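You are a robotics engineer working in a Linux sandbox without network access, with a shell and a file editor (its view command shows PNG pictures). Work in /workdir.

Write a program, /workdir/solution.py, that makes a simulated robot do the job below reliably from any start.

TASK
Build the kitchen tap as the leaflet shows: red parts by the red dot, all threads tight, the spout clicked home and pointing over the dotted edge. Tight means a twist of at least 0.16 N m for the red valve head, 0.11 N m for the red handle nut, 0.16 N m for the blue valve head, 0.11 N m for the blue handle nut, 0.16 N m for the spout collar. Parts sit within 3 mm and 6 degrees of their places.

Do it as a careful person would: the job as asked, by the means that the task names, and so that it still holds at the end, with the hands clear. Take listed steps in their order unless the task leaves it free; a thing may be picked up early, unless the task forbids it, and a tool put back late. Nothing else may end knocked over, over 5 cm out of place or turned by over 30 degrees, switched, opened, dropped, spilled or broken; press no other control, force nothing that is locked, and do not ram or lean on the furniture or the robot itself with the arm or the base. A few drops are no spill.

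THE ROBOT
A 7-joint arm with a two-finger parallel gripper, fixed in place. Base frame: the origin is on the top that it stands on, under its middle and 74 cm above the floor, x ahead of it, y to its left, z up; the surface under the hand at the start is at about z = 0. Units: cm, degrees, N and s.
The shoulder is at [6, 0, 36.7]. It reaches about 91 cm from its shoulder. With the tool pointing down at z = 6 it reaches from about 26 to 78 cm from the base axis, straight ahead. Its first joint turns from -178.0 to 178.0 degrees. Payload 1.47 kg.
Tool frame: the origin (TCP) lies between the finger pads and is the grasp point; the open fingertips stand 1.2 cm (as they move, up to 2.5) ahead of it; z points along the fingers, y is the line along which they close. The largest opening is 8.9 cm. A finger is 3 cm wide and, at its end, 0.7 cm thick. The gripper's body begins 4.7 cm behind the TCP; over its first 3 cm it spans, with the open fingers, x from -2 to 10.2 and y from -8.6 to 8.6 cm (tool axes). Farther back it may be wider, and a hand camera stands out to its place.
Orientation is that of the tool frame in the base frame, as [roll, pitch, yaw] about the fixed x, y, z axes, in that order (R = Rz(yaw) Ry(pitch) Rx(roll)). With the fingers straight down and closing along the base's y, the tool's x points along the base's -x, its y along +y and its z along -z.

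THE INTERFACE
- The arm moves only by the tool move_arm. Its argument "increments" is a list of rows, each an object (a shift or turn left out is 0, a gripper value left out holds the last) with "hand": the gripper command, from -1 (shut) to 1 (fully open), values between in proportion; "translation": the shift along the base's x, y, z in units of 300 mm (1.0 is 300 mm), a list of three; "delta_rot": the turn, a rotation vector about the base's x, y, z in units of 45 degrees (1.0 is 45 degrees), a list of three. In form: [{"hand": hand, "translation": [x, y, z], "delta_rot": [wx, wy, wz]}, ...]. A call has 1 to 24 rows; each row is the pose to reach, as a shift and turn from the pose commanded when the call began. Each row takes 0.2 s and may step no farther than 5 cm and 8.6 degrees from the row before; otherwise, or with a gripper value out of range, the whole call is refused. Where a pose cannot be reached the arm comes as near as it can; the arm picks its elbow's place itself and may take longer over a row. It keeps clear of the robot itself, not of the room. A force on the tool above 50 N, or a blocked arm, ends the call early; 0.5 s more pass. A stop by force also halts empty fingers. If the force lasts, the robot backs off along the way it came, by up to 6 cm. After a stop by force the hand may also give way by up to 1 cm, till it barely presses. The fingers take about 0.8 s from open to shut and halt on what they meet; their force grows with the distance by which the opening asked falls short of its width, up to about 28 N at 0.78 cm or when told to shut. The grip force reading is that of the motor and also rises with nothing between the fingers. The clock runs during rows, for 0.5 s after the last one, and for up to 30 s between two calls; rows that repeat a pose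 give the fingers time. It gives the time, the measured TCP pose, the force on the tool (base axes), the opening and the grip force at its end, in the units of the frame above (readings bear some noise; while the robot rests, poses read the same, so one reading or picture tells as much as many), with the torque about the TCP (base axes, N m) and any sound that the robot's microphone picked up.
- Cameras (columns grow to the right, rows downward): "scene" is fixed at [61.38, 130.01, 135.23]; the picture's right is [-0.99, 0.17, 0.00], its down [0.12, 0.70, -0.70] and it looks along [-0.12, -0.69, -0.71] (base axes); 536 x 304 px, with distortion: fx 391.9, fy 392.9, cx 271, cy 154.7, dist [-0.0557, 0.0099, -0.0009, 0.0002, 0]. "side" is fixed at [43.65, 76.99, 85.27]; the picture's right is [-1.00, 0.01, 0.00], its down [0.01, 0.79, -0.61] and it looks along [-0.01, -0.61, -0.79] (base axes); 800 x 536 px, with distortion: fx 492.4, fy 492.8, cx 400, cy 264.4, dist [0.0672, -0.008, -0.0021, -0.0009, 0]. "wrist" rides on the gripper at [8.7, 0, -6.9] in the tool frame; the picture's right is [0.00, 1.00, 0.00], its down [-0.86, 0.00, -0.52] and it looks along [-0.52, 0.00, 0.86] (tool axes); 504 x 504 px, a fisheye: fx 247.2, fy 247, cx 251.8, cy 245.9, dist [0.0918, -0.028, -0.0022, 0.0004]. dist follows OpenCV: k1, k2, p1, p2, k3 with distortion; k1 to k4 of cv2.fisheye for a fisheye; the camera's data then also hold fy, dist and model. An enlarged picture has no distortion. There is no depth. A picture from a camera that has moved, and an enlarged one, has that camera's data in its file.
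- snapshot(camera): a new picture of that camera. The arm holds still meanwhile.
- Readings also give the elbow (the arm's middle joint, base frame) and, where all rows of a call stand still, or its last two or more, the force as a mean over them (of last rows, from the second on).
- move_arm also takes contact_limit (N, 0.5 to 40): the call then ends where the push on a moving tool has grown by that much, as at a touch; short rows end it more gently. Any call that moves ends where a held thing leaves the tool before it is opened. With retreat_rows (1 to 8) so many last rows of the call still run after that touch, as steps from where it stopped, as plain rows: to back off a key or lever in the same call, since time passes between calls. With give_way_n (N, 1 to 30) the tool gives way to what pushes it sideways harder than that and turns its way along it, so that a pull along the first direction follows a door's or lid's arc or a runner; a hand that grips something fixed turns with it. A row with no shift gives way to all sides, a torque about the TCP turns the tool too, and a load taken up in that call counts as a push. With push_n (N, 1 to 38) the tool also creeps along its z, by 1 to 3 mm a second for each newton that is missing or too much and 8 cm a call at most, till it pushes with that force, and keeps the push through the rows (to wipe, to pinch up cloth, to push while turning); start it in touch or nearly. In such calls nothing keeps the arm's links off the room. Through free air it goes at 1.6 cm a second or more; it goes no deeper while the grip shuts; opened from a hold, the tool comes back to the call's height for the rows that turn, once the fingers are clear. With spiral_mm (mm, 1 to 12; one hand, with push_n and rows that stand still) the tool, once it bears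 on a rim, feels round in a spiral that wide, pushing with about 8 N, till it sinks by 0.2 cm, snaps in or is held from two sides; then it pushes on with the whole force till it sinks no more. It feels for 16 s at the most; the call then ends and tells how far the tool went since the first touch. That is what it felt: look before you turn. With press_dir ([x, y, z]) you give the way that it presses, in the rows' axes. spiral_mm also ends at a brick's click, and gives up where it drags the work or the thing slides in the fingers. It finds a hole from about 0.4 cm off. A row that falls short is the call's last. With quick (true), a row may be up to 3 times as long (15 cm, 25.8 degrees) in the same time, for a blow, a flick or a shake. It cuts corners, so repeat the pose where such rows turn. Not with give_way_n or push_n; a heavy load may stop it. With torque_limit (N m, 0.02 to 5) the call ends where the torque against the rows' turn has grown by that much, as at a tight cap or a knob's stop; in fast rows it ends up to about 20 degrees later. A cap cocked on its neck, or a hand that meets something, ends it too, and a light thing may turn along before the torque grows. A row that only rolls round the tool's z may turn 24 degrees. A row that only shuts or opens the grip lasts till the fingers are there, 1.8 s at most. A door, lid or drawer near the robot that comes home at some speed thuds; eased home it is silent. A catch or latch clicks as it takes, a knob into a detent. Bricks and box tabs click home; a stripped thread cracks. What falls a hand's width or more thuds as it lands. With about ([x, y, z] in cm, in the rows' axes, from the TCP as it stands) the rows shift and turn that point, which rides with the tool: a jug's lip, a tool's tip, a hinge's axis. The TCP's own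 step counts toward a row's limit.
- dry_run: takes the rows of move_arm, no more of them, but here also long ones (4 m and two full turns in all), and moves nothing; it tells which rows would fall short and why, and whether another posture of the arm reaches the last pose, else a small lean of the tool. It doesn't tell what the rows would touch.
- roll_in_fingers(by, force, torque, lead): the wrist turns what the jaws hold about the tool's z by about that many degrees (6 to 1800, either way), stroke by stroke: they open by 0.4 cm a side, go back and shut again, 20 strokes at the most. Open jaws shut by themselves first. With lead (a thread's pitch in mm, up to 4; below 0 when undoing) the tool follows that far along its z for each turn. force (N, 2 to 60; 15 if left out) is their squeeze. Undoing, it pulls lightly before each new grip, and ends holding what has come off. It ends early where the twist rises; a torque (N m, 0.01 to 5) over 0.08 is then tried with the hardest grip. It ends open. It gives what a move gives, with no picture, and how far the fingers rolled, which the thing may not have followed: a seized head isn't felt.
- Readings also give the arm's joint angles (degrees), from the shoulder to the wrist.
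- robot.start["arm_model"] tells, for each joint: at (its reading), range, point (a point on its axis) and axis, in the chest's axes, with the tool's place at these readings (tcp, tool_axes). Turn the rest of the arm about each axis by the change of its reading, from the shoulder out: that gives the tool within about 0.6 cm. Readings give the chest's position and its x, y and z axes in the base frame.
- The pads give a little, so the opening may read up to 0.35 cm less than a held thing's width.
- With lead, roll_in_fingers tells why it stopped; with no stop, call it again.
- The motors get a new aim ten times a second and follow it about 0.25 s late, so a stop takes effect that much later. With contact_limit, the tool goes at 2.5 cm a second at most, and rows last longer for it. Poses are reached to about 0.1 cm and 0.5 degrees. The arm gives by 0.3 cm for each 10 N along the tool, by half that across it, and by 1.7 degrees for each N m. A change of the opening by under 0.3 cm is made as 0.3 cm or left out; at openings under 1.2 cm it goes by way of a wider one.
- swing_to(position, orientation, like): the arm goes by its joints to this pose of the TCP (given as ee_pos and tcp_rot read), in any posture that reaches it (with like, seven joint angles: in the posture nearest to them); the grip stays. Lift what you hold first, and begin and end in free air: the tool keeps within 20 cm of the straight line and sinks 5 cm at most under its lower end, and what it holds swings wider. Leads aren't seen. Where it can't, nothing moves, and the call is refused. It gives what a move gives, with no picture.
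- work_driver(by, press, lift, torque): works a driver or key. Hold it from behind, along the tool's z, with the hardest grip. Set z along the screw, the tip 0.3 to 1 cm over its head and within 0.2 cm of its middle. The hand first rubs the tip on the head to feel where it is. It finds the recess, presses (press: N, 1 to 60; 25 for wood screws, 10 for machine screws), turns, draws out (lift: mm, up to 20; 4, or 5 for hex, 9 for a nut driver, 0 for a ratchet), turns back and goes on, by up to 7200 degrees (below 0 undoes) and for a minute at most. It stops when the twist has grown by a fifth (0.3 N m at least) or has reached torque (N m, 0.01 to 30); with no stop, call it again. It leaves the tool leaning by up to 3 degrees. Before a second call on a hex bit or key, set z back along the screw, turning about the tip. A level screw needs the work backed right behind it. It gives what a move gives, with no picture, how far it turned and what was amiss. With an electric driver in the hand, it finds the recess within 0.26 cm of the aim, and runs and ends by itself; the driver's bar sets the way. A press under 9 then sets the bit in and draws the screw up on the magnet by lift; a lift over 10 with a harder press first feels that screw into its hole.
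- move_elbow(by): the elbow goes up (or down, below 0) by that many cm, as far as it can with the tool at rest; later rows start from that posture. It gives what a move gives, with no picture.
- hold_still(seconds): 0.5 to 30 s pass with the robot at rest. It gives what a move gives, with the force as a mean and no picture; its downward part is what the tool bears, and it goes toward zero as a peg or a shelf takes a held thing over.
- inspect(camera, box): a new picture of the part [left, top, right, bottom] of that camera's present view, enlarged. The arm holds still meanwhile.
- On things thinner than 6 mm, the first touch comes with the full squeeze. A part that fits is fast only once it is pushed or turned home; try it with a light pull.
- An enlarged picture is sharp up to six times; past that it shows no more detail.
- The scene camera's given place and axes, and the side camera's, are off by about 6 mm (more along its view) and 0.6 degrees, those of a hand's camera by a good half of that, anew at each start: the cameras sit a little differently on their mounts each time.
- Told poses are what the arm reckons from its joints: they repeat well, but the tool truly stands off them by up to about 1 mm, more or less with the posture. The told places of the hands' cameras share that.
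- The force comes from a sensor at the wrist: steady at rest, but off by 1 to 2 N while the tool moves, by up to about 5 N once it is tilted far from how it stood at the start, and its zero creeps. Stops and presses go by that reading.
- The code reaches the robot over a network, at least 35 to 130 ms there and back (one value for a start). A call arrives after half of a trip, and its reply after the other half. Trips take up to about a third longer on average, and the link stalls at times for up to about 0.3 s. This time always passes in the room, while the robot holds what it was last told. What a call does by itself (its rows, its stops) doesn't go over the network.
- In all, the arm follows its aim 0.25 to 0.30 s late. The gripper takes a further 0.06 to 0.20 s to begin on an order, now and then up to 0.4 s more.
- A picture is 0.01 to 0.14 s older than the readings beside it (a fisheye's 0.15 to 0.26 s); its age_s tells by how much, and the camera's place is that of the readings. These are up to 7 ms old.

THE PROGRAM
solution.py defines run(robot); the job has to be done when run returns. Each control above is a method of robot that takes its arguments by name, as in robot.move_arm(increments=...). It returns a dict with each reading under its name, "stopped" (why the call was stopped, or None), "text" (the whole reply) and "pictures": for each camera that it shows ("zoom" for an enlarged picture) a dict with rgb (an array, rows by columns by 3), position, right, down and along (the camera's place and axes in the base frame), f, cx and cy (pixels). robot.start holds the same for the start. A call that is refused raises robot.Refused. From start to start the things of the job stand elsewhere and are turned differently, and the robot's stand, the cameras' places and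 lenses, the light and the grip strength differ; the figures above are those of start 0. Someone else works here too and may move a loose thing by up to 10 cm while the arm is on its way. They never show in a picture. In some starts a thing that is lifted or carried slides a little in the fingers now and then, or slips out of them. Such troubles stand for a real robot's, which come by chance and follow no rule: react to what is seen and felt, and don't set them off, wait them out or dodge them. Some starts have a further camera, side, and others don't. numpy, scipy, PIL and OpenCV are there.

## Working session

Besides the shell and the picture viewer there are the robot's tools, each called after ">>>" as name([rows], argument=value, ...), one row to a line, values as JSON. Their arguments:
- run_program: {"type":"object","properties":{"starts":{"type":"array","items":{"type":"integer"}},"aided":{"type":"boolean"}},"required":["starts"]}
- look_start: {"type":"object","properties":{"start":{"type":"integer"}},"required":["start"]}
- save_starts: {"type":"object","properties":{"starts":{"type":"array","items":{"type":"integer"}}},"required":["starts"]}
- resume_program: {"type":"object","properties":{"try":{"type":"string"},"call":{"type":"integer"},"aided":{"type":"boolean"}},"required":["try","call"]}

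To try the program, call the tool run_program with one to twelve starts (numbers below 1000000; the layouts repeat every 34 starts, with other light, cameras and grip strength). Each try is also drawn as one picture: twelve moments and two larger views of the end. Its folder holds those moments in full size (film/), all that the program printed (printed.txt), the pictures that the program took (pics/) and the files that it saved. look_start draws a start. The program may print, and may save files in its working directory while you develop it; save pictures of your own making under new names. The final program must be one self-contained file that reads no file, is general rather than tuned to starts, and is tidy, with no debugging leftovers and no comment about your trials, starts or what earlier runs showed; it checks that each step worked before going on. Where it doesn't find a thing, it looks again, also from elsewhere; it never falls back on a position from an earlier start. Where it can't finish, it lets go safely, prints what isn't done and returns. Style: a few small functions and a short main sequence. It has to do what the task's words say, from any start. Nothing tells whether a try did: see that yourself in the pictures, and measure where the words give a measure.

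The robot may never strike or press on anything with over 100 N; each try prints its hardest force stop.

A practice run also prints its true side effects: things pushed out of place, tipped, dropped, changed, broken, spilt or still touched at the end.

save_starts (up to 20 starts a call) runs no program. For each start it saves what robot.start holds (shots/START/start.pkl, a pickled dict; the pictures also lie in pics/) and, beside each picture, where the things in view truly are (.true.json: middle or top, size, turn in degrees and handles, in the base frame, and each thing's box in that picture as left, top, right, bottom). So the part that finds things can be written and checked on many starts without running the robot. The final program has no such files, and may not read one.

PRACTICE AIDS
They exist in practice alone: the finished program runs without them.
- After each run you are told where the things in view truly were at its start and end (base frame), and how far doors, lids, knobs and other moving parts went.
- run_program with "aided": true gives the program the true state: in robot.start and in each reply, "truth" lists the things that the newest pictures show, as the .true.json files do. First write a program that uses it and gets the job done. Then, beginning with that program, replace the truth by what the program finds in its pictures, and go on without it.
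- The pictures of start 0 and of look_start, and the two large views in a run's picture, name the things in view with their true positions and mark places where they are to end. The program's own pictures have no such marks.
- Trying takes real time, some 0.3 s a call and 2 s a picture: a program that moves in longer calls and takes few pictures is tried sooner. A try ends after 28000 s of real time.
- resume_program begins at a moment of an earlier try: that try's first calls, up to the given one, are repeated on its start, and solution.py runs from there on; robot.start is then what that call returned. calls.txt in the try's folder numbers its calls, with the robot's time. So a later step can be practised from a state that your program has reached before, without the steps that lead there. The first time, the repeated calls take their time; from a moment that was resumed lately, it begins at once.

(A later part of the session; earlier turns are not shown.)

```bash
cd /workdir; cat src/p8*
```

```text
# ---------------------------------------------------------------- handling a part

PECKS = np.vstack([np.zeros(3), *(turn(Z, np.arange(count) * 720 / count)[:, :3, 0] * radius
                                  for radius, count in ((0.11, 5), (0.19, 9), (0.28, 13)))])


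def foot_of(thing):
    return place_of(thing.pose) + axis_of(thing.pose) * SHAPES[thing.name].foot


def held_foot(arm):
    return carry(arm.pose, foot_of(arm.held)[None])[0]


def approach_to(arm, bench, thing, views, plan):
    """Goes to just before the thing, and has a last look at it."""
    shape = SHAPES[thing.name]
    arm.travel(backed(thing.pose @ plan.hold, 5), bench.obstacles(), plan.way)
    last = arm.look(place_of(thing.pose), 4)
    before = thing.pose  #D
    fits = [fit(shape, thing.pose, some, (0.2, 0.15, 0.08, 0.05), (0.3, 0.3, 0.02, 0.2, 0.2, 2))[0]
            for some in ([*views, last, last], [last])]
    together, alone = (agreement(last, shape, pose) for pose in fits)
    thing.pose = fits[int(alone > 1.15 * together + 0.04 and thing.name != "spout")]
    say('  last look', place_of(thing.pose), 'moved', place_of(thing.pose - before), together, alone, 'hold', place_of(plan.hold), 'tool', polar(thing.pose @ plan.hold), plan.onto_tap)  #D
    keep([last], thing, 'last')  #D
    if thing.name != "spout" and max(together, alone) < 0.12:
        raise Trouble(f"the {thing.name} is no longer where it was")


def take(arm, bench, thing, views, plan):
    approach_to(arm, bench, thing, views, plan)
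    grip(arm, bench, thing, plan)
    arm.go(lifted(thing, arm.aim), 0.5)


def grip(arm, bench, thing, plan):
    """Feels its way in and shuts. For a thin gasket the fingers go on till they touch what it lies on."""
    kind, goal = thing.kind, thing.pose @ plan.hold
    deepest = backed(goal, -0.2 * (thing.name == "gasket"))
    if arm.feel_to(deepest):
        arm.trim(deepest)
    elif place_of(inverse(arm.pose) @ goal)[2] > 0.35:
        say('  met', place_of(inverse(arm.pose) @ goal), turn_between(arm.pose, goal), arm.force, arm.reply['torque'], arm.reply['stopped'], extra(arm.reply))  #D
        bench.blocked.append(goal)
        raise Trouble(f"the fingers met something on their way to the {thing.name}")
    else:
        say('  touched short by', place_of(inverse(arm.pose) @ goal), arm.force)  #D
        arm.go(shift(Z * 0.05) @ arm.aim)
    in_tool = inverse(arm.pose) @ thing.pose
    arm.set_opening(kind.pinch)
    say('  gripped', arm.opening, arm.reply['grasp_force'], 'off', place_of(in_tool - inverse(plan.hold)), 'F', arm.force)  #D
    widest = kind.width + (0.7 if thing.name == "spout" else 0.4)
    if not (arm.is_holding() and 0.7 * kind.width - 0.2 < arm.opening < widest):
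        bench.blocked.append(goal)
        raise Trouble(f"the fingers did not close on the {thing.name}")
    arm.held = Thing(thing.name, shift(Y * (inverse(plan.hold) - in_tool)[1, 3]) @ in_tool)
    bench.loose.remove(thing)


def view_of_held(arm, target, radius):
    """A picture in the tool's frame."""
    view = arm.look(target, radius)
    view.pose = inverse(arm.pose) @ view.pose
    return view


def look_at_spout(arm):
    """Measures where the held spout's foot is. It is lifted between the pictures, so that the background changes."""
    start, views = arm.aim, []
    for rise in (3, 1.5, 0):
        arm.go(shift(Z * rise) @ start, 1)
        views.append(view_of_held(arm, held_foot(arm), 6))
    pose, score = spout_in_hand(views, arm.held.pose)
    say('  spout in hand', foot_of(Thing('spout', pose)) - foot_of(arm.held), score)  #D
    keep(views, Thing('spout', pose, score), 'held')  #D
    if score < 0.26:
        raise Trouble("the spout's foot is not to be seen")
    arm.held.pose = pose


def look_at_held(arm):
    """Measures how the part sits between the fingers, where it may have slid or swung."""
    held, shape = arm.held, SHAPES[arm.held.name]
    if not arm.is_holding():
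        raise Trouble(f"the {held.name} has slipped out")
    if held.name == "spout":
        return look_at_spout(arm) if tilt_of(arm.pose @ held.pose) < 60 else None
    view = view_of_held(arm, place_of(arm.pose @ held.pose), 4)
    pose, score = fit(shape, held.pose, [view], (0.12, 0.08, 0.05), (0.03, 0.02, 0.1, 0.3, 1, 0.3))
    swings = np.array([turned(held.pose, Y * angle) for angle in range(-30, 31, 3)])
    slides = grid(np.arange(-0.6, 0.61, 0.1), [0], np.arange(-1, 1.51, 0.1))
    found = [fit(shape, guess, [view], (0.12, 0.08, 0.05), (0.5, 0.02, 0.5, 0.5, 5, 0.5))
             for guess, _ in search(shape, swings, slides, [view])]
    found = [(guess, fits - max(norm(place_of(guess - held.pose)) - 0.8, 0) / 10) for guess, fits in found]
    slid, slid_score = max(found, key=lambda result: result[1])
    say('  in hand', *[(place_of(p - held.pose), turn_between(held.pose, p).round(), round(s, 2)) for p, s in ((pose, score), (slid, slid_score))], 'SLID' * int(slid_score > 1.15 * score + 0.04))  #D
    held.pose, held.score = (slid, slid_score) if slid_score > 1.15 * score + 0.04 else (pose, score)
    keep([view], held, 'held')  #D


def bring(arm, bench, pose):
    """Carries the held part to this pose."""
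    arm.travel(pose @ inverse(arm.held.pose), bench.obstacles())
    look_at_held(arm)
    arm.go(pose @ inverse(arm.held.pose), 1)
    arm.trim(pose @ inverse(arm.held.pose))


def let_go(arm, width):
    arm.set_opening(width + PLAY)
    arm.held = None
    arm.go(backed(arm.aim, 6.5), 1.5)


def set_down(arm, bench, plan):
    name, kind = arm.held.name, arm.held.kind
    bring(arm, bench, shift(Z * 1.5) @ plan.goal)
    arm.feel_to(shift(-Z * 2.5) @ arm.aim)
    pose = arm.pose @ arm.held.pose
    say('  set down', place_of(pose - plan.goal), 'at', local(bench.tap, place_of(pose)), tilt_of(pose))  #D
    let_go(arm, kind.width)
    bench.loose.append(Thing(name, pose if tilt_of(pose) > 60 else aligned(pose, Z)))
    bench.put_down.append((name, place_of(pose)))


def stand_spout(arm, bench, pose, kind):
    """Leaves the spout standing loosely in its block or its socket."""
    insert(arm, bench, pose, kind)
    let_go(arm, kind.width)
    bench.loose.append(Thing("spout", pose))


def put_aside(arm, bench):
    """Sets down what the hand holds, wherever there is room; held by its bow, the spout goes back into its block."""
    if arm.held.name == "spout" and abs(arm.held.pose[1, 1]) > 0.9:
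        return stand_spout(arm, bench, bench.holder, SPOUT_IN_BLOCK)
    for attempt in range(3):
        if attempt:
            arm.rise(HANDY, polar(bench.boards[attempt - 1])[1], 0, bench.obstacles())
        thing = Thing(arm.held.name, arm.pose @ arm.held.pose)
        plan = first_feasible(arm, bench, thing, plans_to_stand(bench, thing, [(inverse(arm.held.pose), 0, 0)]))
        if plan:
            return set_down(arm, bench, plan)
    raise Lost(f"there is no room to set the {thing.name} down")


# ---------------------------------------------------------------- fitting a part to the tap

def lower(arm, point, target, force=8):
    """Takes a point of the tool down to the target in short steps, giving way to the side where it is pushed.

    Gives the height at which the point arrives, or at which it presses with the force.
    """
    rest = arm.force
    for _ in range(80):
        push, error = arm.force - rest, target - carry(arm.pose, point[None])[0]
        say('     ', error, push) if norm(push) > 2 else 0  #D
        if push[2] > 0.75 * force or error[2] > -0.03 or (arm.held and not arm.is_holding()):
            break
        aside = np.clip(error, -0.1, 0.1) * 0.7 if norm(push[:2]) < 1.2 else push * 0.015
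        arm.follow([shift(aside * FLAT + Z * max(error[2], -0.03 * min(force - push[2], 8))) @ arm.aim])
    return target[2] - error[2]


def sighted(arm, bench, goal):
    """The goal, shifted to where the camera sees the bare socket from the pose that the arm is in."""
    view = arm.look(place_of(goal), 4)
    tap, score = fit(SHAPES["sockets"], bench.tap, [view], (0.15, 0.1, 0.06, 0.04), (0.2, 0.2, *[0.001] * 4))
    say('  socket seen', place_of(tap - bench.tap), score)  #D
    keep([view], Thing('sockets', tap, score), 'socket')  #D
    return shift(place_of(tap - bench.tap)) @ goal if score > 0.3 else goal


def draw_off(arm, kind, **limits):
    """Lifts the held part clear of its socket."""
    arm.go(shift(Z * max(kind.entry + kind.clearance - held_foot(arm)[2], 0)) @ arm.aim, 0.5, **limits)


def insert(arm, bench, goal, kind):
    """Lowers the held part onto its socket, feeling round for the way where it is stopped. Gives its height.

    A gasket has too little play to be fitted once it has slid. It may swing where it is stopped, and so may
    the spout, for which that touch also tells how far it has slid along its stem.
    """
    name, gripped = arm.held.name, arm.held.pose
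    bring(arm, bench, above(kind) @ goal)
    if name == "gasket":
        if norm(place_of(arm.held.pose - gripped)) > 0.25:
            raise Trouble("the gasket has slid in the fingers")
        goal = sighted(arm, bench, goal)
    seat = foot_of(Thing(name, goal))
    for peck in PECKS[:10] if name == "gasket" else PECKS:
        arm.go(shift((seat + peck - held_foot(arm)) * FLAT) @ arm.aim)
        height = lower(arm, foot_of(arm.held), seat + peck - Z * 0.05)
        say('  peck', peck[:2], 'height', height, 'off', (held_foot(arm) - seat)[:2], 'F', arm.force)  #D
        if height < kind.caught or not arm.is_holding():
            return height
        arm.go(shift(Z * 0.6) @ arm.aim)
        if name == "spout" and height > kind.entry + 0.15:
            arm.held.pose = arm.held.pose @ shift(Z * (kind.entry - height))
        if name in ("gasket", "spout") and height > kind.entry - 0.7:
            bring(arm, bench, above(kind) @ goal)
    draw_off(arm, kind)
    raise Trouble(f"the {name} does not go on")


def over_socket(arm, socket, height):
    """The tool pointing down over the socket, turned as it is now."""
    pose = aligned(arm.aim, -Z)
    pose[:3, 3] = place_of(socket) + Z * height
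    return pose


def feel_height(arm, socket, name, at_most):
    """The height of the part on the socket, by a touch on its top; a part that sits high is pressed down."""
    kind = KINDS[name]
    opening, top = kind.probe
    reach = top + fingertip(opening)
    start = over_socket(arm, socket, at_most + reach + 0.8)
    arm.go(shift(Z * max(0, start[2, 3] - arm.aim[2, 3])) @ arm.aim)
    arm.go(over_socket(arm, socket, max(start[2, 3], arm.aim[2, 3])))
    arm.set_opening(opening)
    arm.go(start)
    arm.trim(start)
    arm.feel_to(over_socket(arm, socket, kind.seat + reach - 0.8))
    height = arm.pose[2, 3] - reach
    say('  felt', name, height, 'off', (place_of(arm.pose) - place_of(socket))[:2], 'open', arm.opening)  #D
    if height > kind.seat + 0.15 and not kind.twist:
        height = lower(arm, np.zeros(3), place_of(socket) + Z * (kind.seat + reach - 0.1), 12) - reach
        say('  pressed', height)  #D
    arm.go(shift(Z * (at_most + 1.5 - height)) @ arm.aim)
    return height


def screw_down(arm, socket, name):
    """Turns a part that rests on its thread till it is tight; tells whether it became so."""
    kind = KINDS[name]
    arm.set_opening(kind.width + 0.8)
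    arm.held = None
    centred = over_socket(arm, socket, arm.pose[2, 3])
    arm.go(centred)
    arm.trim(centred)
    for _ in range(3):
        arm.note(arm.robot.roll_in_fingers(by=1080, torque=kind.twist, lead=kind.lead))
        arm.aim, arm.asked = arm.pose, arm.opening
        say('  rolled', arm.pose[2, 3] - centred[2, 3], arm.opening, arm.force, arm.reply['joint angles'][2::4], extra(arm.reply))  #D
        if arm.reply["stopped"]:
            break
    tight = "rose to the torque" in (arm.reply["stopped"] or "")
    let_go(arm, kind.width)
    arm.unwind()
    return tight


def push_spout_home(arm):
    """Pushes the spout till it clicks; tells whether it then withstands a light pull."""
    for _ in range(15):
        arm.follow([shift(-Z * 0.2) @ arm.aim])
        say('  push', held_foot(arm), arm.force, extra(arm.reply)) if arm.force[2] > 12 else 0  #D
        if "heard" in arm.reply["text"] or arm.force[2] > 36:
            break
    pressed = arm.pose[2, 3]
    while arm.force[2] > -5 and arm.pose[2, 3] < pressed + 0.4 and arm.aim[2, 3] < pressed + 1:
        arm.follow([shift(Z * 0.15 + arm.force * FLAT * 0.01) @ arm.aim])
    say('  pulled', arm.pose[2, 3] - pressed, arm.force)  #D
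    return arm.pose[2, 3] < pressed + 0.4


def fit_spout(arm, bench, plan):
    for _ in range(3):
        insert(arm, bench, plan.goal, KINDS["spout"])
        if not arm.is_holding():
            break
        if push_spout_home(arm):
            return let_go(arm, KINDS["spout"].width)
        print("The spout is not home yet")
        draw_off(arm, KINDS["spout"])
    raise Trouble("the spout does not go home")


def put_on(arm, bench, plan, socket):
    """Puts the held part on its socket and lets go. Gives how high it may sit, and whether all went as it should."""
    name, kind = arm.held.name, arm.held.kind
    try:
        height = insert(arm, bench, plan.goal, kind)
    except Trouble:
        if arm.is_holding() or norm(place_of(arm.pose - socket)[:2]) > 4:
            raise
        print(f"The {name} has slipped out over its socket")
        height = kind.entry
    guided = arm.is_holding()
    if kind.twist and guided:
        return height, screw_down(arm, socket, name)
    let_go(arm, kind.width)
    return height, guided


def check_gasket(arm, bench, seat):
    """Makes sure by a close look that a gasket, which is too thin to be felt for certain, lies as it should."""
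    gasket = Thing("gasket", seat)
    bench.loose.append(gasket)
    examine(arm, bench, gasket)
    if gasket not in bench.named("gasket"):
        survey(arm, bench)
        raise Trouble("the gasket has come off the tap")
    if tilt_of(gasket.pose) > 8 or norm(place_of(gasket.pose - seat)) > 0.35:
        raise Trouble("the gasket sits askew")
    bench.loose.remove(gasket)


def fit_held(arm, bench, plan, side):
    """Fits the held part to its socket, and takes it anew as long as it is felt to sit too high."""
    name, kind, socket = arm.held.name, arm.held.kind, bench.socket(side)
    for _ in range(3):
        height, well = put_on(arm, bench, plan, socket)
        height = feel_height(arm, socket, name, height)
        if kind.seat - 0.25 < height < kind.seat + 0.3 and (well or not (kind.twist or name == "gasket")):
            return
        bench.strays.add(name)
        if height <= kind.seat - 0.25:
            survey(arm, bench)
            raise Trouble(f"the {name} has come off the tap")
        if name == "gasket":
            return check_gasket(arm, bench, plan.goal)
        print(f"The {name} is not home yet")
        thing = Thing(name, shift(Z * (height - kind.seat)) @ plan.goal)
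        bench.loose.append(thing)
        arm.set_opening(kind.width + PLAY)
        arm.go(backed(thing.pose @ plan.hold, 6.5))
        grip(arm, bench, thing, plan)
        draw_off(arm, kind, contact_limit=10)
    raise Trouble(f"the {name} does not go home")


def free_hand(arm, bench):
    """Empties the hand and takes it clear, after a step that failed."""
    if arm.held and arm.is_holding():
        return put_aside(arm, bench)
    slipped, arm.held = arm.held, None
    arm.set_opening(min(arm.opening + PLAY, WIDEST))
    if arm.pose[2, 3] < 20:
        arm.go(backed(arm.aim, 5), 1.5)
    if slipped:
        print(f"The {slipped.name} has slipped out")
        bench.strays.add(slipped.name)
        survey(arm, bench)


def free_depth(obstacles, pose, aside):
    """How far the shut fingers may sink from this pose, all along a shift."""
    poses = shift(np.outer(np.linspace(0, 1, 5), aside) - np.arange(0.1, 2.1, 0.1)[:, None, None] * Z) @ pose
    return 0.1 * np.cumprod(gaps(obstacles, poses, hand_balls(0)).min((1, 2)) > 0.05).sum()


def drag(arm, bench, thing):
    """Draws a part that the fingers cannot get round to where there is more room; tells whether there was a way.

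    The part may also roll, or stay behind.
    """
    arm.prepare_fingers(0, bench.obstacles())
    for pose, aside in itertools.islice(drags(bench, thing), 8):
        ways = free_ways(arm.aim, backed(pose, 5), bench.obstacles(), arm.balls())
        way = next((way for way in ways if arm.can_follow([*way, pose, shift(aside) @ pose])), None)
        if way is not None:
            arm.travel(backed(pose, 5), bench.obstacles(), way)
            arm.feel_to(pose)
            lower(arm, np.zeros(3), place_of(pose) - Z * free_depth(bench.obstacles(thing), pose, aside))
            say('  drag', thing.name, polar(pose), aside, 'touch', place_of(arm.pose - pose), arm.force, free_depth(bench.obstacles(thing), pose, aside))  #D
            arm.go(shift(aside) @ arm.aim, 0.35, contact_limit=15)
            say('  dragged', place_of(arm.pose - pose), arm.force, arm.reply['stopped'])  #D
            aside = place_of(arm.pose - pose) * FLAT
            bench.doubtful[:0] = [Thing(thing.name, shift(aside * share) @ thing.pose, 0) for share in (0.5, 0)]
            thing.pose = shift(aside) @ thing.pose
            bench.put_down.append((thing.name, place_of(thing.pose)))
            bench.strays.add(thing.name)
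            arm.go(shift(aside + Z * 0.3) @ pose, 1)
            arm.go(backed(arm.aim, 5), 1.5)
            return True
    return False


def swivel(arm, bench, spout, views, thing):
    """Turns the spout where it stands, so that its bow is out of the way to a part; tells whether it could."""
    arm.prepare_fingers(spout.kind.width + PLAY, bench.obstacles())
    for _, hold, poses in sorted(swivels(bench, spout, thing), key=lambda option: option[0])[:12]:
        approach = [*line(backed(spout.pose @ hold, 5), spout.pose @ hold), *(poses @ hold)]
        ways = free_ways(arm.aim, backed(spout.pose @ hold, 5), bench.obstacles(), arm.balls())
        way = next((way for way in ways if arm.can_follow([*way, *approach])), None)
        if way is not None:
            approach_to(arm, bench, spout, views, Plan(hold, poses[-1], False, way))
            grip(arm, bench, spout, Plan(hold, poses[-1], False))
            turning = spout.pose @ inverse(poses[0]) @ shift(Z * 0.3) @ poses
            say('  swivel', heading(poses[0][:3, 0]), heading(poses[-1][:3, 0]), polar(arm.pose))  #D
            arm.follow(turning @ inverse(spout.pose) @ arm.aim, contact_limit=15)
            arm.go(shift(-Z * 0.3) @ arm.aim)
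            say('  swivelled', polar(arm.pose), arm.force, arm.reply['stopped'])  #D
            spout.pose = arm.pose @ arm.held.pose
            bench.loose.append(spout)
            let_go(arm, spout.kind.width)
            return True
    return False


def in_the_way(bench, thing):
    """The other part that takes most room from this one, and whether it would help to move that alone."""
    apart = {other: distances(other.obstacles(), place_of(thing.pose)[None] + Z * (other.name == "spout") * 12, 20)[0]
             for other in bench.loose if other is not thing and (other.name != "spout" or other.stands)}
    now = count_holds(bench, thing)
    gains = {other: count_holds(bench, thing, other) - now for other in apart if apart[other] < 9}
    near = [other for other in gains if gains[other] > 0 or other.name != "spout"]
    other = max(near, key=lambda other: gains[other] / (1 + other.tries) - apart[other] - other.tries, default=None)
    return other, other is not None and gains[other] > 0


def make_room(arm, bench, thing):
    """Looks closely at what is in the way to a part, and moves that if need be; or else drags the part itself."""
    other, helps = in_the_way(bench, thing)
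    say('  in the way', other and other.name, helps, thing.tries)  #D
    if thing.name != "spout" and (not helps or thing.tries % 4 == 0) and drag(arm, bench, thing):
        return
    views = examine(arm, bench, other) if other else None
    if other and (other not in bench.loose or count_holds(bench, thing) and thing.tries < 2):
        return
    plan = plan_for(arm, bench, other) if other and other.name != "spout" else None
    if plan:
        take(arm, bench, other, views, plan)
        return set_down(arm, bench, plan)
    if not other or not (swivel(arm, bench, other, views, thing) if other.name == "spout" else drag(arm, bench, other)):
        arm.rise(*polar(thing.pose)[:2], 0, bench.obstacles())
        raise Trouble(f"the hand does not get at the {thing.name}")


def fit_part(arm, bench, name, side):
    """Finds a part, stands it up if need be, and fits it."""
    troubled = False
    for _ in range(16):
        try:
            if troubled:
                free_hand(arm, bench)
            troubled = False
            thing, views = find(arm, bench, name)
            plan = plan_for(arm, bench, thing, side)
            if plan is None:
                say('TROUBLE', 'no room')  #D
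                make_room(arm, bench, thing)
                continue
            take(arm, bench, thing, views, plan)
            if not plan.onto_tap:
                set_down(arm, bench, plan)
            elif name != "spout":
                return fit_held(arm, bench, plan, side)
            elif thing.stands:
                return fit_spout(arm, bench, plan)
            else:
                stand_spout(arm, bench, plan.goal, thing.kind)
        except Lost:
            raise
        except (Trouble, arm.robot.Refused) as trouble:
            print("Trying again:", trouble)
            say('TROUBLE', trouble, arm.reply['joint angles'])  #D
            troubled = True
    raise Lost(f"the {name} could not be fitted")


def aim_spout(arm, bench):
    """Looks where the fitted spout points, and swivels it by its bow till that is over the dotted edge."""
    spout, seat = bench.fitted[-1], bench.seat("spout", MIDDLE)
    for _ in range(4):
        views = close_views(arm, bench, spout)
        seen = spout_at(place_of(seat), 0.3, views)
        error = wrap(heading(seen.pose[:3, 0]) - heading(seat[:3, 0]))
        say('  spout points', error, place_of(seen.pose - seat), tilt_of(seen.pose), seen.score)  #D
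        keep(views, seen)  #D
        if seen.score < 0.2:
            continue
        if abs(error) < 2.5:
            return
        spout.pose = seat @ turn(Z, error)
        holds = shift([5, 0, 6.7]) @ turn(Z, [0, 180]) @ DOWN
        hold = holds[effort(seat @ holds).argmin()]
        arm.prepare_fingers(spout.kind.width + 2, bench.obstacles())
        arm.travel(backed(spout.pose @ hold, 5), bench.obstacles())
        if arm.feel_to(spout.pose @ hold):
            arm.set_opening(spout.kind.width + 0.1)
            arm.follow(seat @ turn(Z, np.linspace(error, 0, int(abs(error) / 2) + 2)) @ hold, contact_limit=15)
        let_go(arm, spout.kind.width)
    raise Lost("the spout is not seen to point over the dotted edge")


# ---------------------------------------------------------------- the job

def withdraw(arm, bench):
    """Leaves the hand empty and high above the table."""
    try:
        if arm.held and arm.is_holding():
            put_aside(arm, bench)
    except (Trouble, arm.robot.Refused):
        arm.feel_to(shift(-Z * arm.pose[2, 3]) @ arm.aim)
    try:
        if arm.pose[2, 3] < 22:
            let_go(arm, arm.opening)
        arm.rise(HANDY, polar(arm.aim)[1], 0, bench.obstacles() if bench else STAND)
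    except (Trouble, arm.robot.Refused) as trouble:
        print("The hand is not quite clear:", trouble)


def run(robot):
    import dev; dev.add_picture(robot)  #D
    arm, bench = Arm(robot), None
    bench = dev.resume(arm, globals())  #D
    try:
        if bench: return dev.go_on(arm, bench, globals())  #D
        bench = Bench(find_tap(arm))
        survey(arm, bench)
        return dev.go_on(arm, bench, globals())  #D
        for name, side in LEAFLET:
            fit_part(arm, bench, name, side)
            bench.fitted.append(Thing(name, bench.seat(name, side)))
        aim_spout(arm, bench)
        print("The tap is built.")
    except (Trouble, robot.Refused) as trouble:
        left = [f"{name} {SIDES[side]}" for name, side in LEAFLET[len(bench.fitted) if bench else 0:]]
        print(f"Cannot finish: {trouble}. Not done: {', '.join(left) or 'pointing the spout'}.")
    withdraw(arm, bench)
```

```bash
cd /workdir; cat src/p7*
```

```text
# ---------------------------------------------------------------- choosing a hold

PLAY = 1.2  # by how much the fingers open wider than what they take


@dataclasses.dataclass
class Plan:
    hold: np.ndarray  # the tool in the part's frame
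    goal: np.ndarray  # where the part is taken to
    onto_tap: bool
    way: np.ndarray = None  # the hand's way to the part


def holds_of(bench, thing):
    """The ways to hold a part, as deep as its floor allows: poses of the tool in its frame, their leans and costs."""
    spins = {"handle": range(45, 360, 90), "spout": (-105, -90, -75, 75, 90, 105)}.get(thing.name, range(0, 360, 15))
    leans = [0, *np.outer([-1, 1], [7, 14, 18, *range(22, 140 if tilt_of(thing.pose) < 120 else 180, 8)]).ravel()]
    ways = itertools.product((1, 0.5), (-1.15, -0.9, -0.5, 0, 0.5), spins, leans)
    rows = np.array([(height, depth, share, offset * np.sign(lean), spin, lean, number)
                     for share, offset, spin, lean in ways if lean or not offset
                     for number, (height, depth) in enumerate(thing.kind.grips)])
    height, depth, share, offset, spin, lean, cost = rows.T
    holds = on_axis(thing.name, height) @ turn(Z, spin) @ turn(Y, lean) @ DOWN
    holds = holds @ shift(np.outer(offset, X) + np.outer(depth * share - fingertip(thing.kind.width), Z))
    pads = np.outer([-1, 1], thing.kind.width / 2 + np.array([0, 0.7 + PLAY / 2])).ravel()
    longest = max(fingertip(thing.kind.width), fingertip(thing.kind.width + PLAY))
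    tips = carry(thing.pose @ holds, grid(np.linspace(-1.5, 1.5, 25), pads, [longest])).reshape(-1, 3)
    sunk = np.maximum(bench.floor_heights(tips) + 0.03 - tips[:, 2], 0).reshape(len(holds), -1).max(1)
    back = sunk / np.maximum(-axis_of(thing.pose @ holds)[:, 2], 0.1)
    share = share - back / depth
    cost = np.where(share > 0.25, cost + (1 - share) ** 2 * 8 + offset ** 2 / 3, np.inf)
    return holds @ shift(np.outer(-back, Z)), lean, cost


def holds_by_bow():
    """The upright spout is held nearly over its weight, with the camera looking down along its stem.

    To save reach, the hand may be rolled a little round the tube.
    """
    tube, (leans, rolls) = spout_bend(60), grid(np.arange(0, 43, 7), (0, -9, 9, -18, 18)).T
    holds = tube @ turn(Z, rolls) @ inverse(tube) @ shift(place_of(tube)) @ turn(Z, 180) @ turn(Y, leans) @ DOWN
    return backed(holds, fingertip(KINDS["spout"].width) - 1.5), leans, ((leans - 35) / 12) ** 2 + abs(rolls) / 4


def crowding(obstacles, poses, opening):
    """How little room the hand has at each pose; infinite where it would touch something."""
    balls = hand_balls(opening)
    room = np.column_stack([gaps(obstacles, poses, balls), wrist_gaps(obstacles, poses)])
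    wanted = np.append(np.where(balls[:, 3] > 0.1, 0.7, 0.05), 2)
    return np.where(room.min(1) > 0, (np.maximum(1 - room / wanted, 0) ** 2).max(1) * 2, np.inf)


def grasps(bench, thing):
    """The holds that are in reach and have room where the thing lies: hold, lean and cost.

    One that is much like a hold that failed counts as worse.
    """
    holds, leans, costs = holds_by_bow() if thing.name == "spout" and thing.stands else holds_of(bench, thing)
    poses = thing.pose @ holds
    costs = costs + effort(poses) + (leans / 60) ** 2
    for pose in bench.blocked:
        if norm(place_of(pose - thing.pose)) < 5:
            costs += 4 * (norm(turn_between(poses, pose)) < 25)
    order = np.argsort(costs)[:min(np.isfinite(costs).sum(), 2500)]
    others, everything = ([near for near in obstacles if distances([near], place_of(thing.pose)[None], 45) < 45]
                          for obstacles in (bench.obstacles(thing), bench.obstacles()))
    for obstacles, distance, play in [(others, 0, 0)] + [(everything, distance, PLAY) for distance in (0, 2, 5)]:
        costs[order] += crowding(obstacles, backed(poses[order], distance), thing.kind.width + play) / 2
        order = order[np.isfinite(costs[order])]
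    return [(holds[k], leans[k], costs[k]) for k in order[np.argsort(costs[order])]]


def seats(bench, thing, side):
    """The poses in which a part may sit on the tap. A fallen spout is first stood there, pointing any way."""
    spins = {"spout": [0] if thing.stands else range(-120, 121, 15), "handle": range(0, 360, 90)}
    return bench.seat(thing.name, side) @ turn(Z, spins.get(thing.name, range(0, 360, 15)))


def free_spots(bench, thing):
    """Places to set a part down where the hand can come straight from above, their room and their costs.

    Only the part that is due next may stand on the deck. A place that was tried counts as worse, and so
    does one so near the arm's foot that the wrist is stretched there.
    """
    kind, spots = thing.kind, [carry(board, grid(*[np.arange(-9, 10, 3)] * 2, [0])) for board in bench.boards]
    if thing.name == LEAFLET[len(bench.fitted)][0]:
        spots.append(carry(bench.tap, grid([-4.5, 4.5], [4.2], [DECK])))
    spots, (height, depth) = np.vstack(spots), kind.grips[0]
    others = obstacles_of(other for other in bench.loose + bench.fitted if other is not thing)
    room = distances(bench.rails + bench.fixtures + others, spots + Z * 0.5, 9) - kind.bulk[0][0]
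    hands = shift(spots + Z * (max(height - depth, 0.1) + fingertip(kind.width)))
    hands = (hands[:, None] @ turn(Z, np.arange(0, 360, 30)) @ DOWN).reshape(-1, 4, 4)
    costs = sum(crowding(bench.obstacles(thing), backed(hands, back), kind.width + PLAY) for back in (0, 5))
    costs += 3 * effort(hands)
    costs = costs.reshape(len(spots), -1).min(1) + np.maximum(4 - room, 0)
    costs += (norm(spots - place_of(thing.pose)) + norm(spots - place_of(bench.tap))) / 30
    costs += np.maximum(31 - norm((spots - FOOT) * FLAT), 0) / 3
    costs += sum(2 * (norm((spots - place)[:, :2]) < 2) for name, place in bench.put_down if name == thing.name)
    best = [k for k in np.argsort(costs) if room[k] > 1 and costs[k] < 14][:20]
    return spots[best], room[best], costs[best]


def stands(bench, thing):
    """Poses in which to set a part down on a board or the deck, with their costs.

    It rights itself from a tilt. Failing that it is laid where the hand can lean over it next time.
    """
    spots, room, costs = free_spots(bench, thing)
    radius, foot = thing.kind.bulk[0][0], SHAPES[thing.name].foot
    number, bearing = grid(range(len(spots)), np.arange(0, 360, 15)).astype(int).T
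    frames, toppling = shift(spots[number]) @ turn(Z, bearing), np.degrees(np.arctan(-radius / foot))
    lying = frames @ shift(Z * radius) @ turn(Y, -90)
    again = [lying @ turn(Y, 46) @ DOWN @ turn(Z, twist) @ shift(-Z * 1.5) for twist in (0, 180)]
    again = np.min([effort(pose) + crowding(bench.obstacles(thing), backed(pose, 1.5), 2 * radius + PLAY)
                    for pose in again], 0)
    laying = 14 + again + np.where(room[number] + radius + foot > 1, 0, np.inf)
    ways = [(toppling * k / 4, 0, k * k) for k in range(4)]  # tilt, height of release, cost
    ways += [(90, 0, laying), (90, 0.6, laying + 3), (105, 0.3, laying + 3)]
    ways += [(0, 0.6, 2), (0, 1.1, 4), (0, 1.6, 8)] if toppling > 50 else []
    poses = [frames @ shift(Z * (rise_of(thing.name, tilt) + drop)) @ turn(Y, -tilt) for tilt, drop, _ in ways]
    return np.vstack(poses), np.hstack([costs[number] + cost for _, _, cost in ways])


def lays(bench, thing):
    """Poses in which to lay the spout on a board, so that the hand can lean over its stem, with their costs."""
    spots = np.vstack([carry(board, grid(*[np.arange(-6, 7, 3)] * 2, [1.05])) for board in bench.boards])
    number, bearing, face = grid(range(len(spots)), np.arange(0, 360, 30), [-90, 90]).astype(int).T
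    poses = shift(spots[number]) @ turn(Z, bearing) @ turn(X, face) @ shift([-3, 0, 3])
    again = backed(poses @ shift(-Z * 2) @ turn(Z, face) @ turn(Y, 42) @ DOWN, 3.5)
    room = gaps(bench.rails + bench.fixtures, poses, Thing("spout", np.eye(4)).hull()).min(1)
    return poses, np.where(room > 0.5, 3 * effort(again) + crowding(bench.obstacles(thing), again, 3), np.inf)


def best_goals(bench, thing, hold, poses, costs):
    """Of these goals for the part, the few best for this hold, with their costs."""
    costs, width = costs + effort(poses @ hold), thing.kind.width
    order = np.nonzero(np.isfinite(costs))[0]
    costs[order] += crowding(bench.floors, poses[order] @ hold, width) / 4
    order = np.argsort(costs)[:min(np.isfinite(costs).sum(), 100)]
    obstacles = bench.obstacles(thing)
    for distance, play in ((0, 0), (0, PLAY), (4, PLAY)):
        costs[order] += crowding(obstacles, backed(poses[order] @ hold, distance), width + play) / 2
        order = order[np.isfinite(costs[order])]
    return [(costs[k], poses[k]) for k in order[np.argsort(costs[order])][:3]]


def plans_onto_tap(bench, thing, options, side):
    """A part goes straight onto the tap only if it stands upright, and a threaded one only if it is held upright.

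    A fallen spout has to be held by its stem, so that the camera sees its foot.
    """
    kind = thing.kind
    if thing.name != "spout":
        options = [grasp for grasp in options if thing.stands and abs(grasp[1]) <= (0 if kind.twist else 25)]
    elif not thing.stands:
        options = [(hold, lean, cost) for hold, lean, cost in options if 25 < lean < 63 and place_of(hold)[2] < 0.5]
    lift = shift(Z * (kind.caught - kind.seat) * 0.5)
    goals = seats(bench, thing, side)
    for hold, lean, cost in options[:60]:
        for further, goal in best_goals(bench, thing, hold, lift @ goals, np.zeros(len(goals))):
            yield cost + 2 * further + abs(lean) / 10, Plan(hold, inverse(lift) @ goal, True)


def plans_to_stand(bench, thing, options):
    goals, known = lays(bench, thing) if thing.name == "spout" else stands(bench, thing), {}
    for hold, _, cost in options:
        own = turn(Z, 0 if thing.name == "spout" else -heading(hold[:3, 0] / 1000 - axis_of(hold)))
        key = tuple((own @ hold).round(1).ravel())
        if key not in known and len(known) < 400 and sum(map(bool, known.values())) < 40:
            known[key] = best_goals(bench, thing, own @ hold, *goals)
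        for further, goal in known.get(key, ()):
            yield cost + further, Plan(hold, goal @ own, False)


def leaning_hands(leans, step):
    """Poses of the tool, with these leans to all sides, whose shut fingertips are lowest at the origin."""
    bearing, lean, twist = grid(range(0, 360, step), leans, range(0, 360, step)).T
    hands = (turn(Z, bearing) @ turn(Y, lean) @ turn(Z, twist) @ DOWN)[(lean > 0) | (bearing == 0)]
    tips = carry(hands, grid([-1.5, 1.5], [-0.7, 0.7], [fingertip(0)]))
    lowest = tips[..., 2:] < tips[..., 2:].min(1, keepdims=True) + 0.2
    return shift(-(tips * lowest).sum(1) / lowest.sum(1)) @ hands


def openness(bench, thing, places):
    """From what share of all sides the hand would get at the thing if it lay at each of these places."""
    floors = places * FLAT + np.outer(bench.floor_heights(places) + 1, Z)
    poses = (shift(floors)[:, None] @ leaning_hands((0, 40), 60)).reshape(-1, 4, 4)
    free = np.isfinite(effort(poses))
    free[free] = np.isfinite(crowding(bench.obstacles(thing), poses[free], thing.kind.width + PLAY))
    return free.reshape(len(places), -1).mean(1)


def drags(bench, thing):
    """Ways to draw a part into the open with the fingertips on its top: the tool's first pose, and the shift.

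    The fingertips need room to sink a little below that top. A place that was tried counts as worse.
    """
    obstacles, (bulk, (radius, _, half), _) = bench.obstacles(thing), thing.obstacles()[0]
    top = place_of(bulk) + Z * (half * abs(bulk[2, 2]) + radius * norm(bulk[2, :2]))
    sunk = shift(-Z * min(0.9, top[2] - bench.floor_heights(top + disc(1.5, 0.5)).max() - 0.2))
    hands = shift(top) @ leaning_hands((0, 12, 25, 40, 55), 20)
    costs = effort(hands) + (tilt_of(hands @ DOWN) / 30) ** 2
    for drop, distance in ((sunk, 0), *((np.eye(4), distance) for distance in (0, 2.5, 5))):
        hands, costs = hands[np.isfinite(costs)], costs[np.isfinite(costs)]
        costs += crowding(obstacles, backed(drop @ hands, distance), 0) / 2 if len(hands) else 0
    bearing, length = grid(range(0, 360, 15), (2, 4, 7, 10)).T
    shifts, hull = turn(Z, bearing)[:, :3, 0] * length[:, None], thing.hull()[:, :3] + Z * 0.6
    passed = hull + shifts[:, None, None] * np.linspace(0.1, 1, 10)[:, None, None]
    shifts = shifts[(distances(obstacles, passed) >= np.minimum(distances(obstacles, hull), 0.3) - 0.1).all((1, 2))]
    if len(shifts) == 0 or not np.isfinite(costs).any():
        return
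    gains = openness(bench, thing, top + shifts) - openness(bench, thing, top[None]) - norm(shifts) / 300
    for place in (place for name, place in bench.put_down if name == thing.name):
        gains[norm((place_of(thing.pose) + shifts - place)[:, :2]) < 3] /= 3
    for way in shifts[np.argsort(-gains)[:(gains > 0).sum()]]:
        stops = [shift(way * share) @ sunk @ hands for share in (0.25, 0.5, 0.75, 1)]
        total = costs + sum(effort(stop) + crowding(obstacles, stop, 0) for stop in (*stops, backed(stops[-1], 5))) / 4
        if np.isfinite(total).any():
            yield hands[total.argmin()], way


def count_holds(bench, thing, without=None, instead=()):
    """How many holds a part would have with one other part gone, or placed otherwise."""
    trial = copy.copy(bench)
    trial.loose = [other for other in bench.loose if other is not without] + list(instead)
    return len(grasps(trial, thing))


def swivels(bench, spout, thing):
    """Ways to turn the standing spout so that the hand gets at a part: cost, hold, and the spout's poses."""
    obstacles, options = bench.obstacles(spout), grasps(bench, spout)
    for angle in (30, -30, 50, -50, 70, -70, 90, -90, 120, -120):
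        poses = shift(Z * 0.3) @ spout.pose @ turn(Z, np.linspace(0, angle, abs(angle) // 3 + 1))
        bows = np.array([Thing("spout", pose).hull()[-80:, :3] for pose in poses])
        count = count_holds(bench, thing, spout, [Thing("spout", poses[-1])])
        for hold, _, cost in options if count and distances(obstacles, bows).min() > 1 else ():
            hands = np.concatenate([poses @ hold, [backed(poses[-1] @ hold, 6.5)]])
            cost += (effort(hands) + crowding(obstacles, hands, spout.kind.width + PLAY)).max() + 100 / count
            if np.isfinite(cost):
                yield cost + abs(angle) / 100, hold, poses


def lifted(thing, pose):
    """The tool's pose once the thing has come free of where it was."""
    return shift(axis_of(thing.pose) * 5 if thing.name == "spout" and thing.stands else Z) @ pose


def above(kind):
    """From how high over its seat a part is lowered."""
    return shift(Z * (kind.entry + kind.clearance - kind.seat))


def rehearse(arm, bench, thing, plan):
    """Makes a dry run of the way to the part and the way on to its goal; tells how many of the two can be gone."""
    pick, put, there = thing.pose @ plan.hold, plan.goal @ plan.hold, []
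    if not arm.held:
        approach = line(backed(pick, 5), pick)
        ways = free_ways(arm.aim, backed(pick, 5), bench.obstacles(), arm.balls())
        plan.way = next((way for way in ways if arm.can_follow([*way, *approach])), None)
        if plan.way is None:
            return 0
        there = [*plan.way, *approach]
    start, end = lifted(thing, pick), (above(thing.kind) if plan.onto_tap else shift(Z * 1.5)) @ put
    balls = np.vstack([hand_balls(thing.kind.width), Thing(thing.name, inverse(plan.hold)).hull()])
    ways = free_ways(start, end, bench.obstacles(thing), balls)
    return 1 + any(arm.can_follow([*there, start, *way, put]) for way in ways)


def first_feasible(arm, bench, thing, plans):
    """The cheapest plan that a dry run bears out."""
    failed = []
    for _, plan in sorted(plans, key=lambda option: option[0]):
        stops = np.array([thing.pose @ plan.hold, plan.goal @ plan.hold])
        if len(failed) < 20 and all(norm(turn_between(stops[:len(other)], other)).max() > 10 for other in failed):
            legs = rehearse(arm, bench, thing, plan)
            if legs == 2:
                return plan
            failed.append(stops[:legs + 1])
    return None


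def plan_for(arm, bench, thing, side=None):
    """How to take a part onto the tap, or else to where it can be taken anew; None if there is no room for that."""
    arm.prepare_fingers(thing.kind.width + PLAY, bench.obstacles())
    options = grasps(bench, thing)
    for attempt in range(2 if options else 0):
        if attempt:
            arm.rise(*polar(thing.pose)[:2], 0, bench.obstacles())
        plan = first_feasible(arm, bench, thing, plans_onto_tap(bench, thing, options, side)) if side in SIDES else None
        if plan is None and not (thing.name == "spout" and thing.stands):
            plan = first_feasible(arm, bench, thing, plans_to_stand(bench, thing, options))
        if plan:
            return plan
    return None
```

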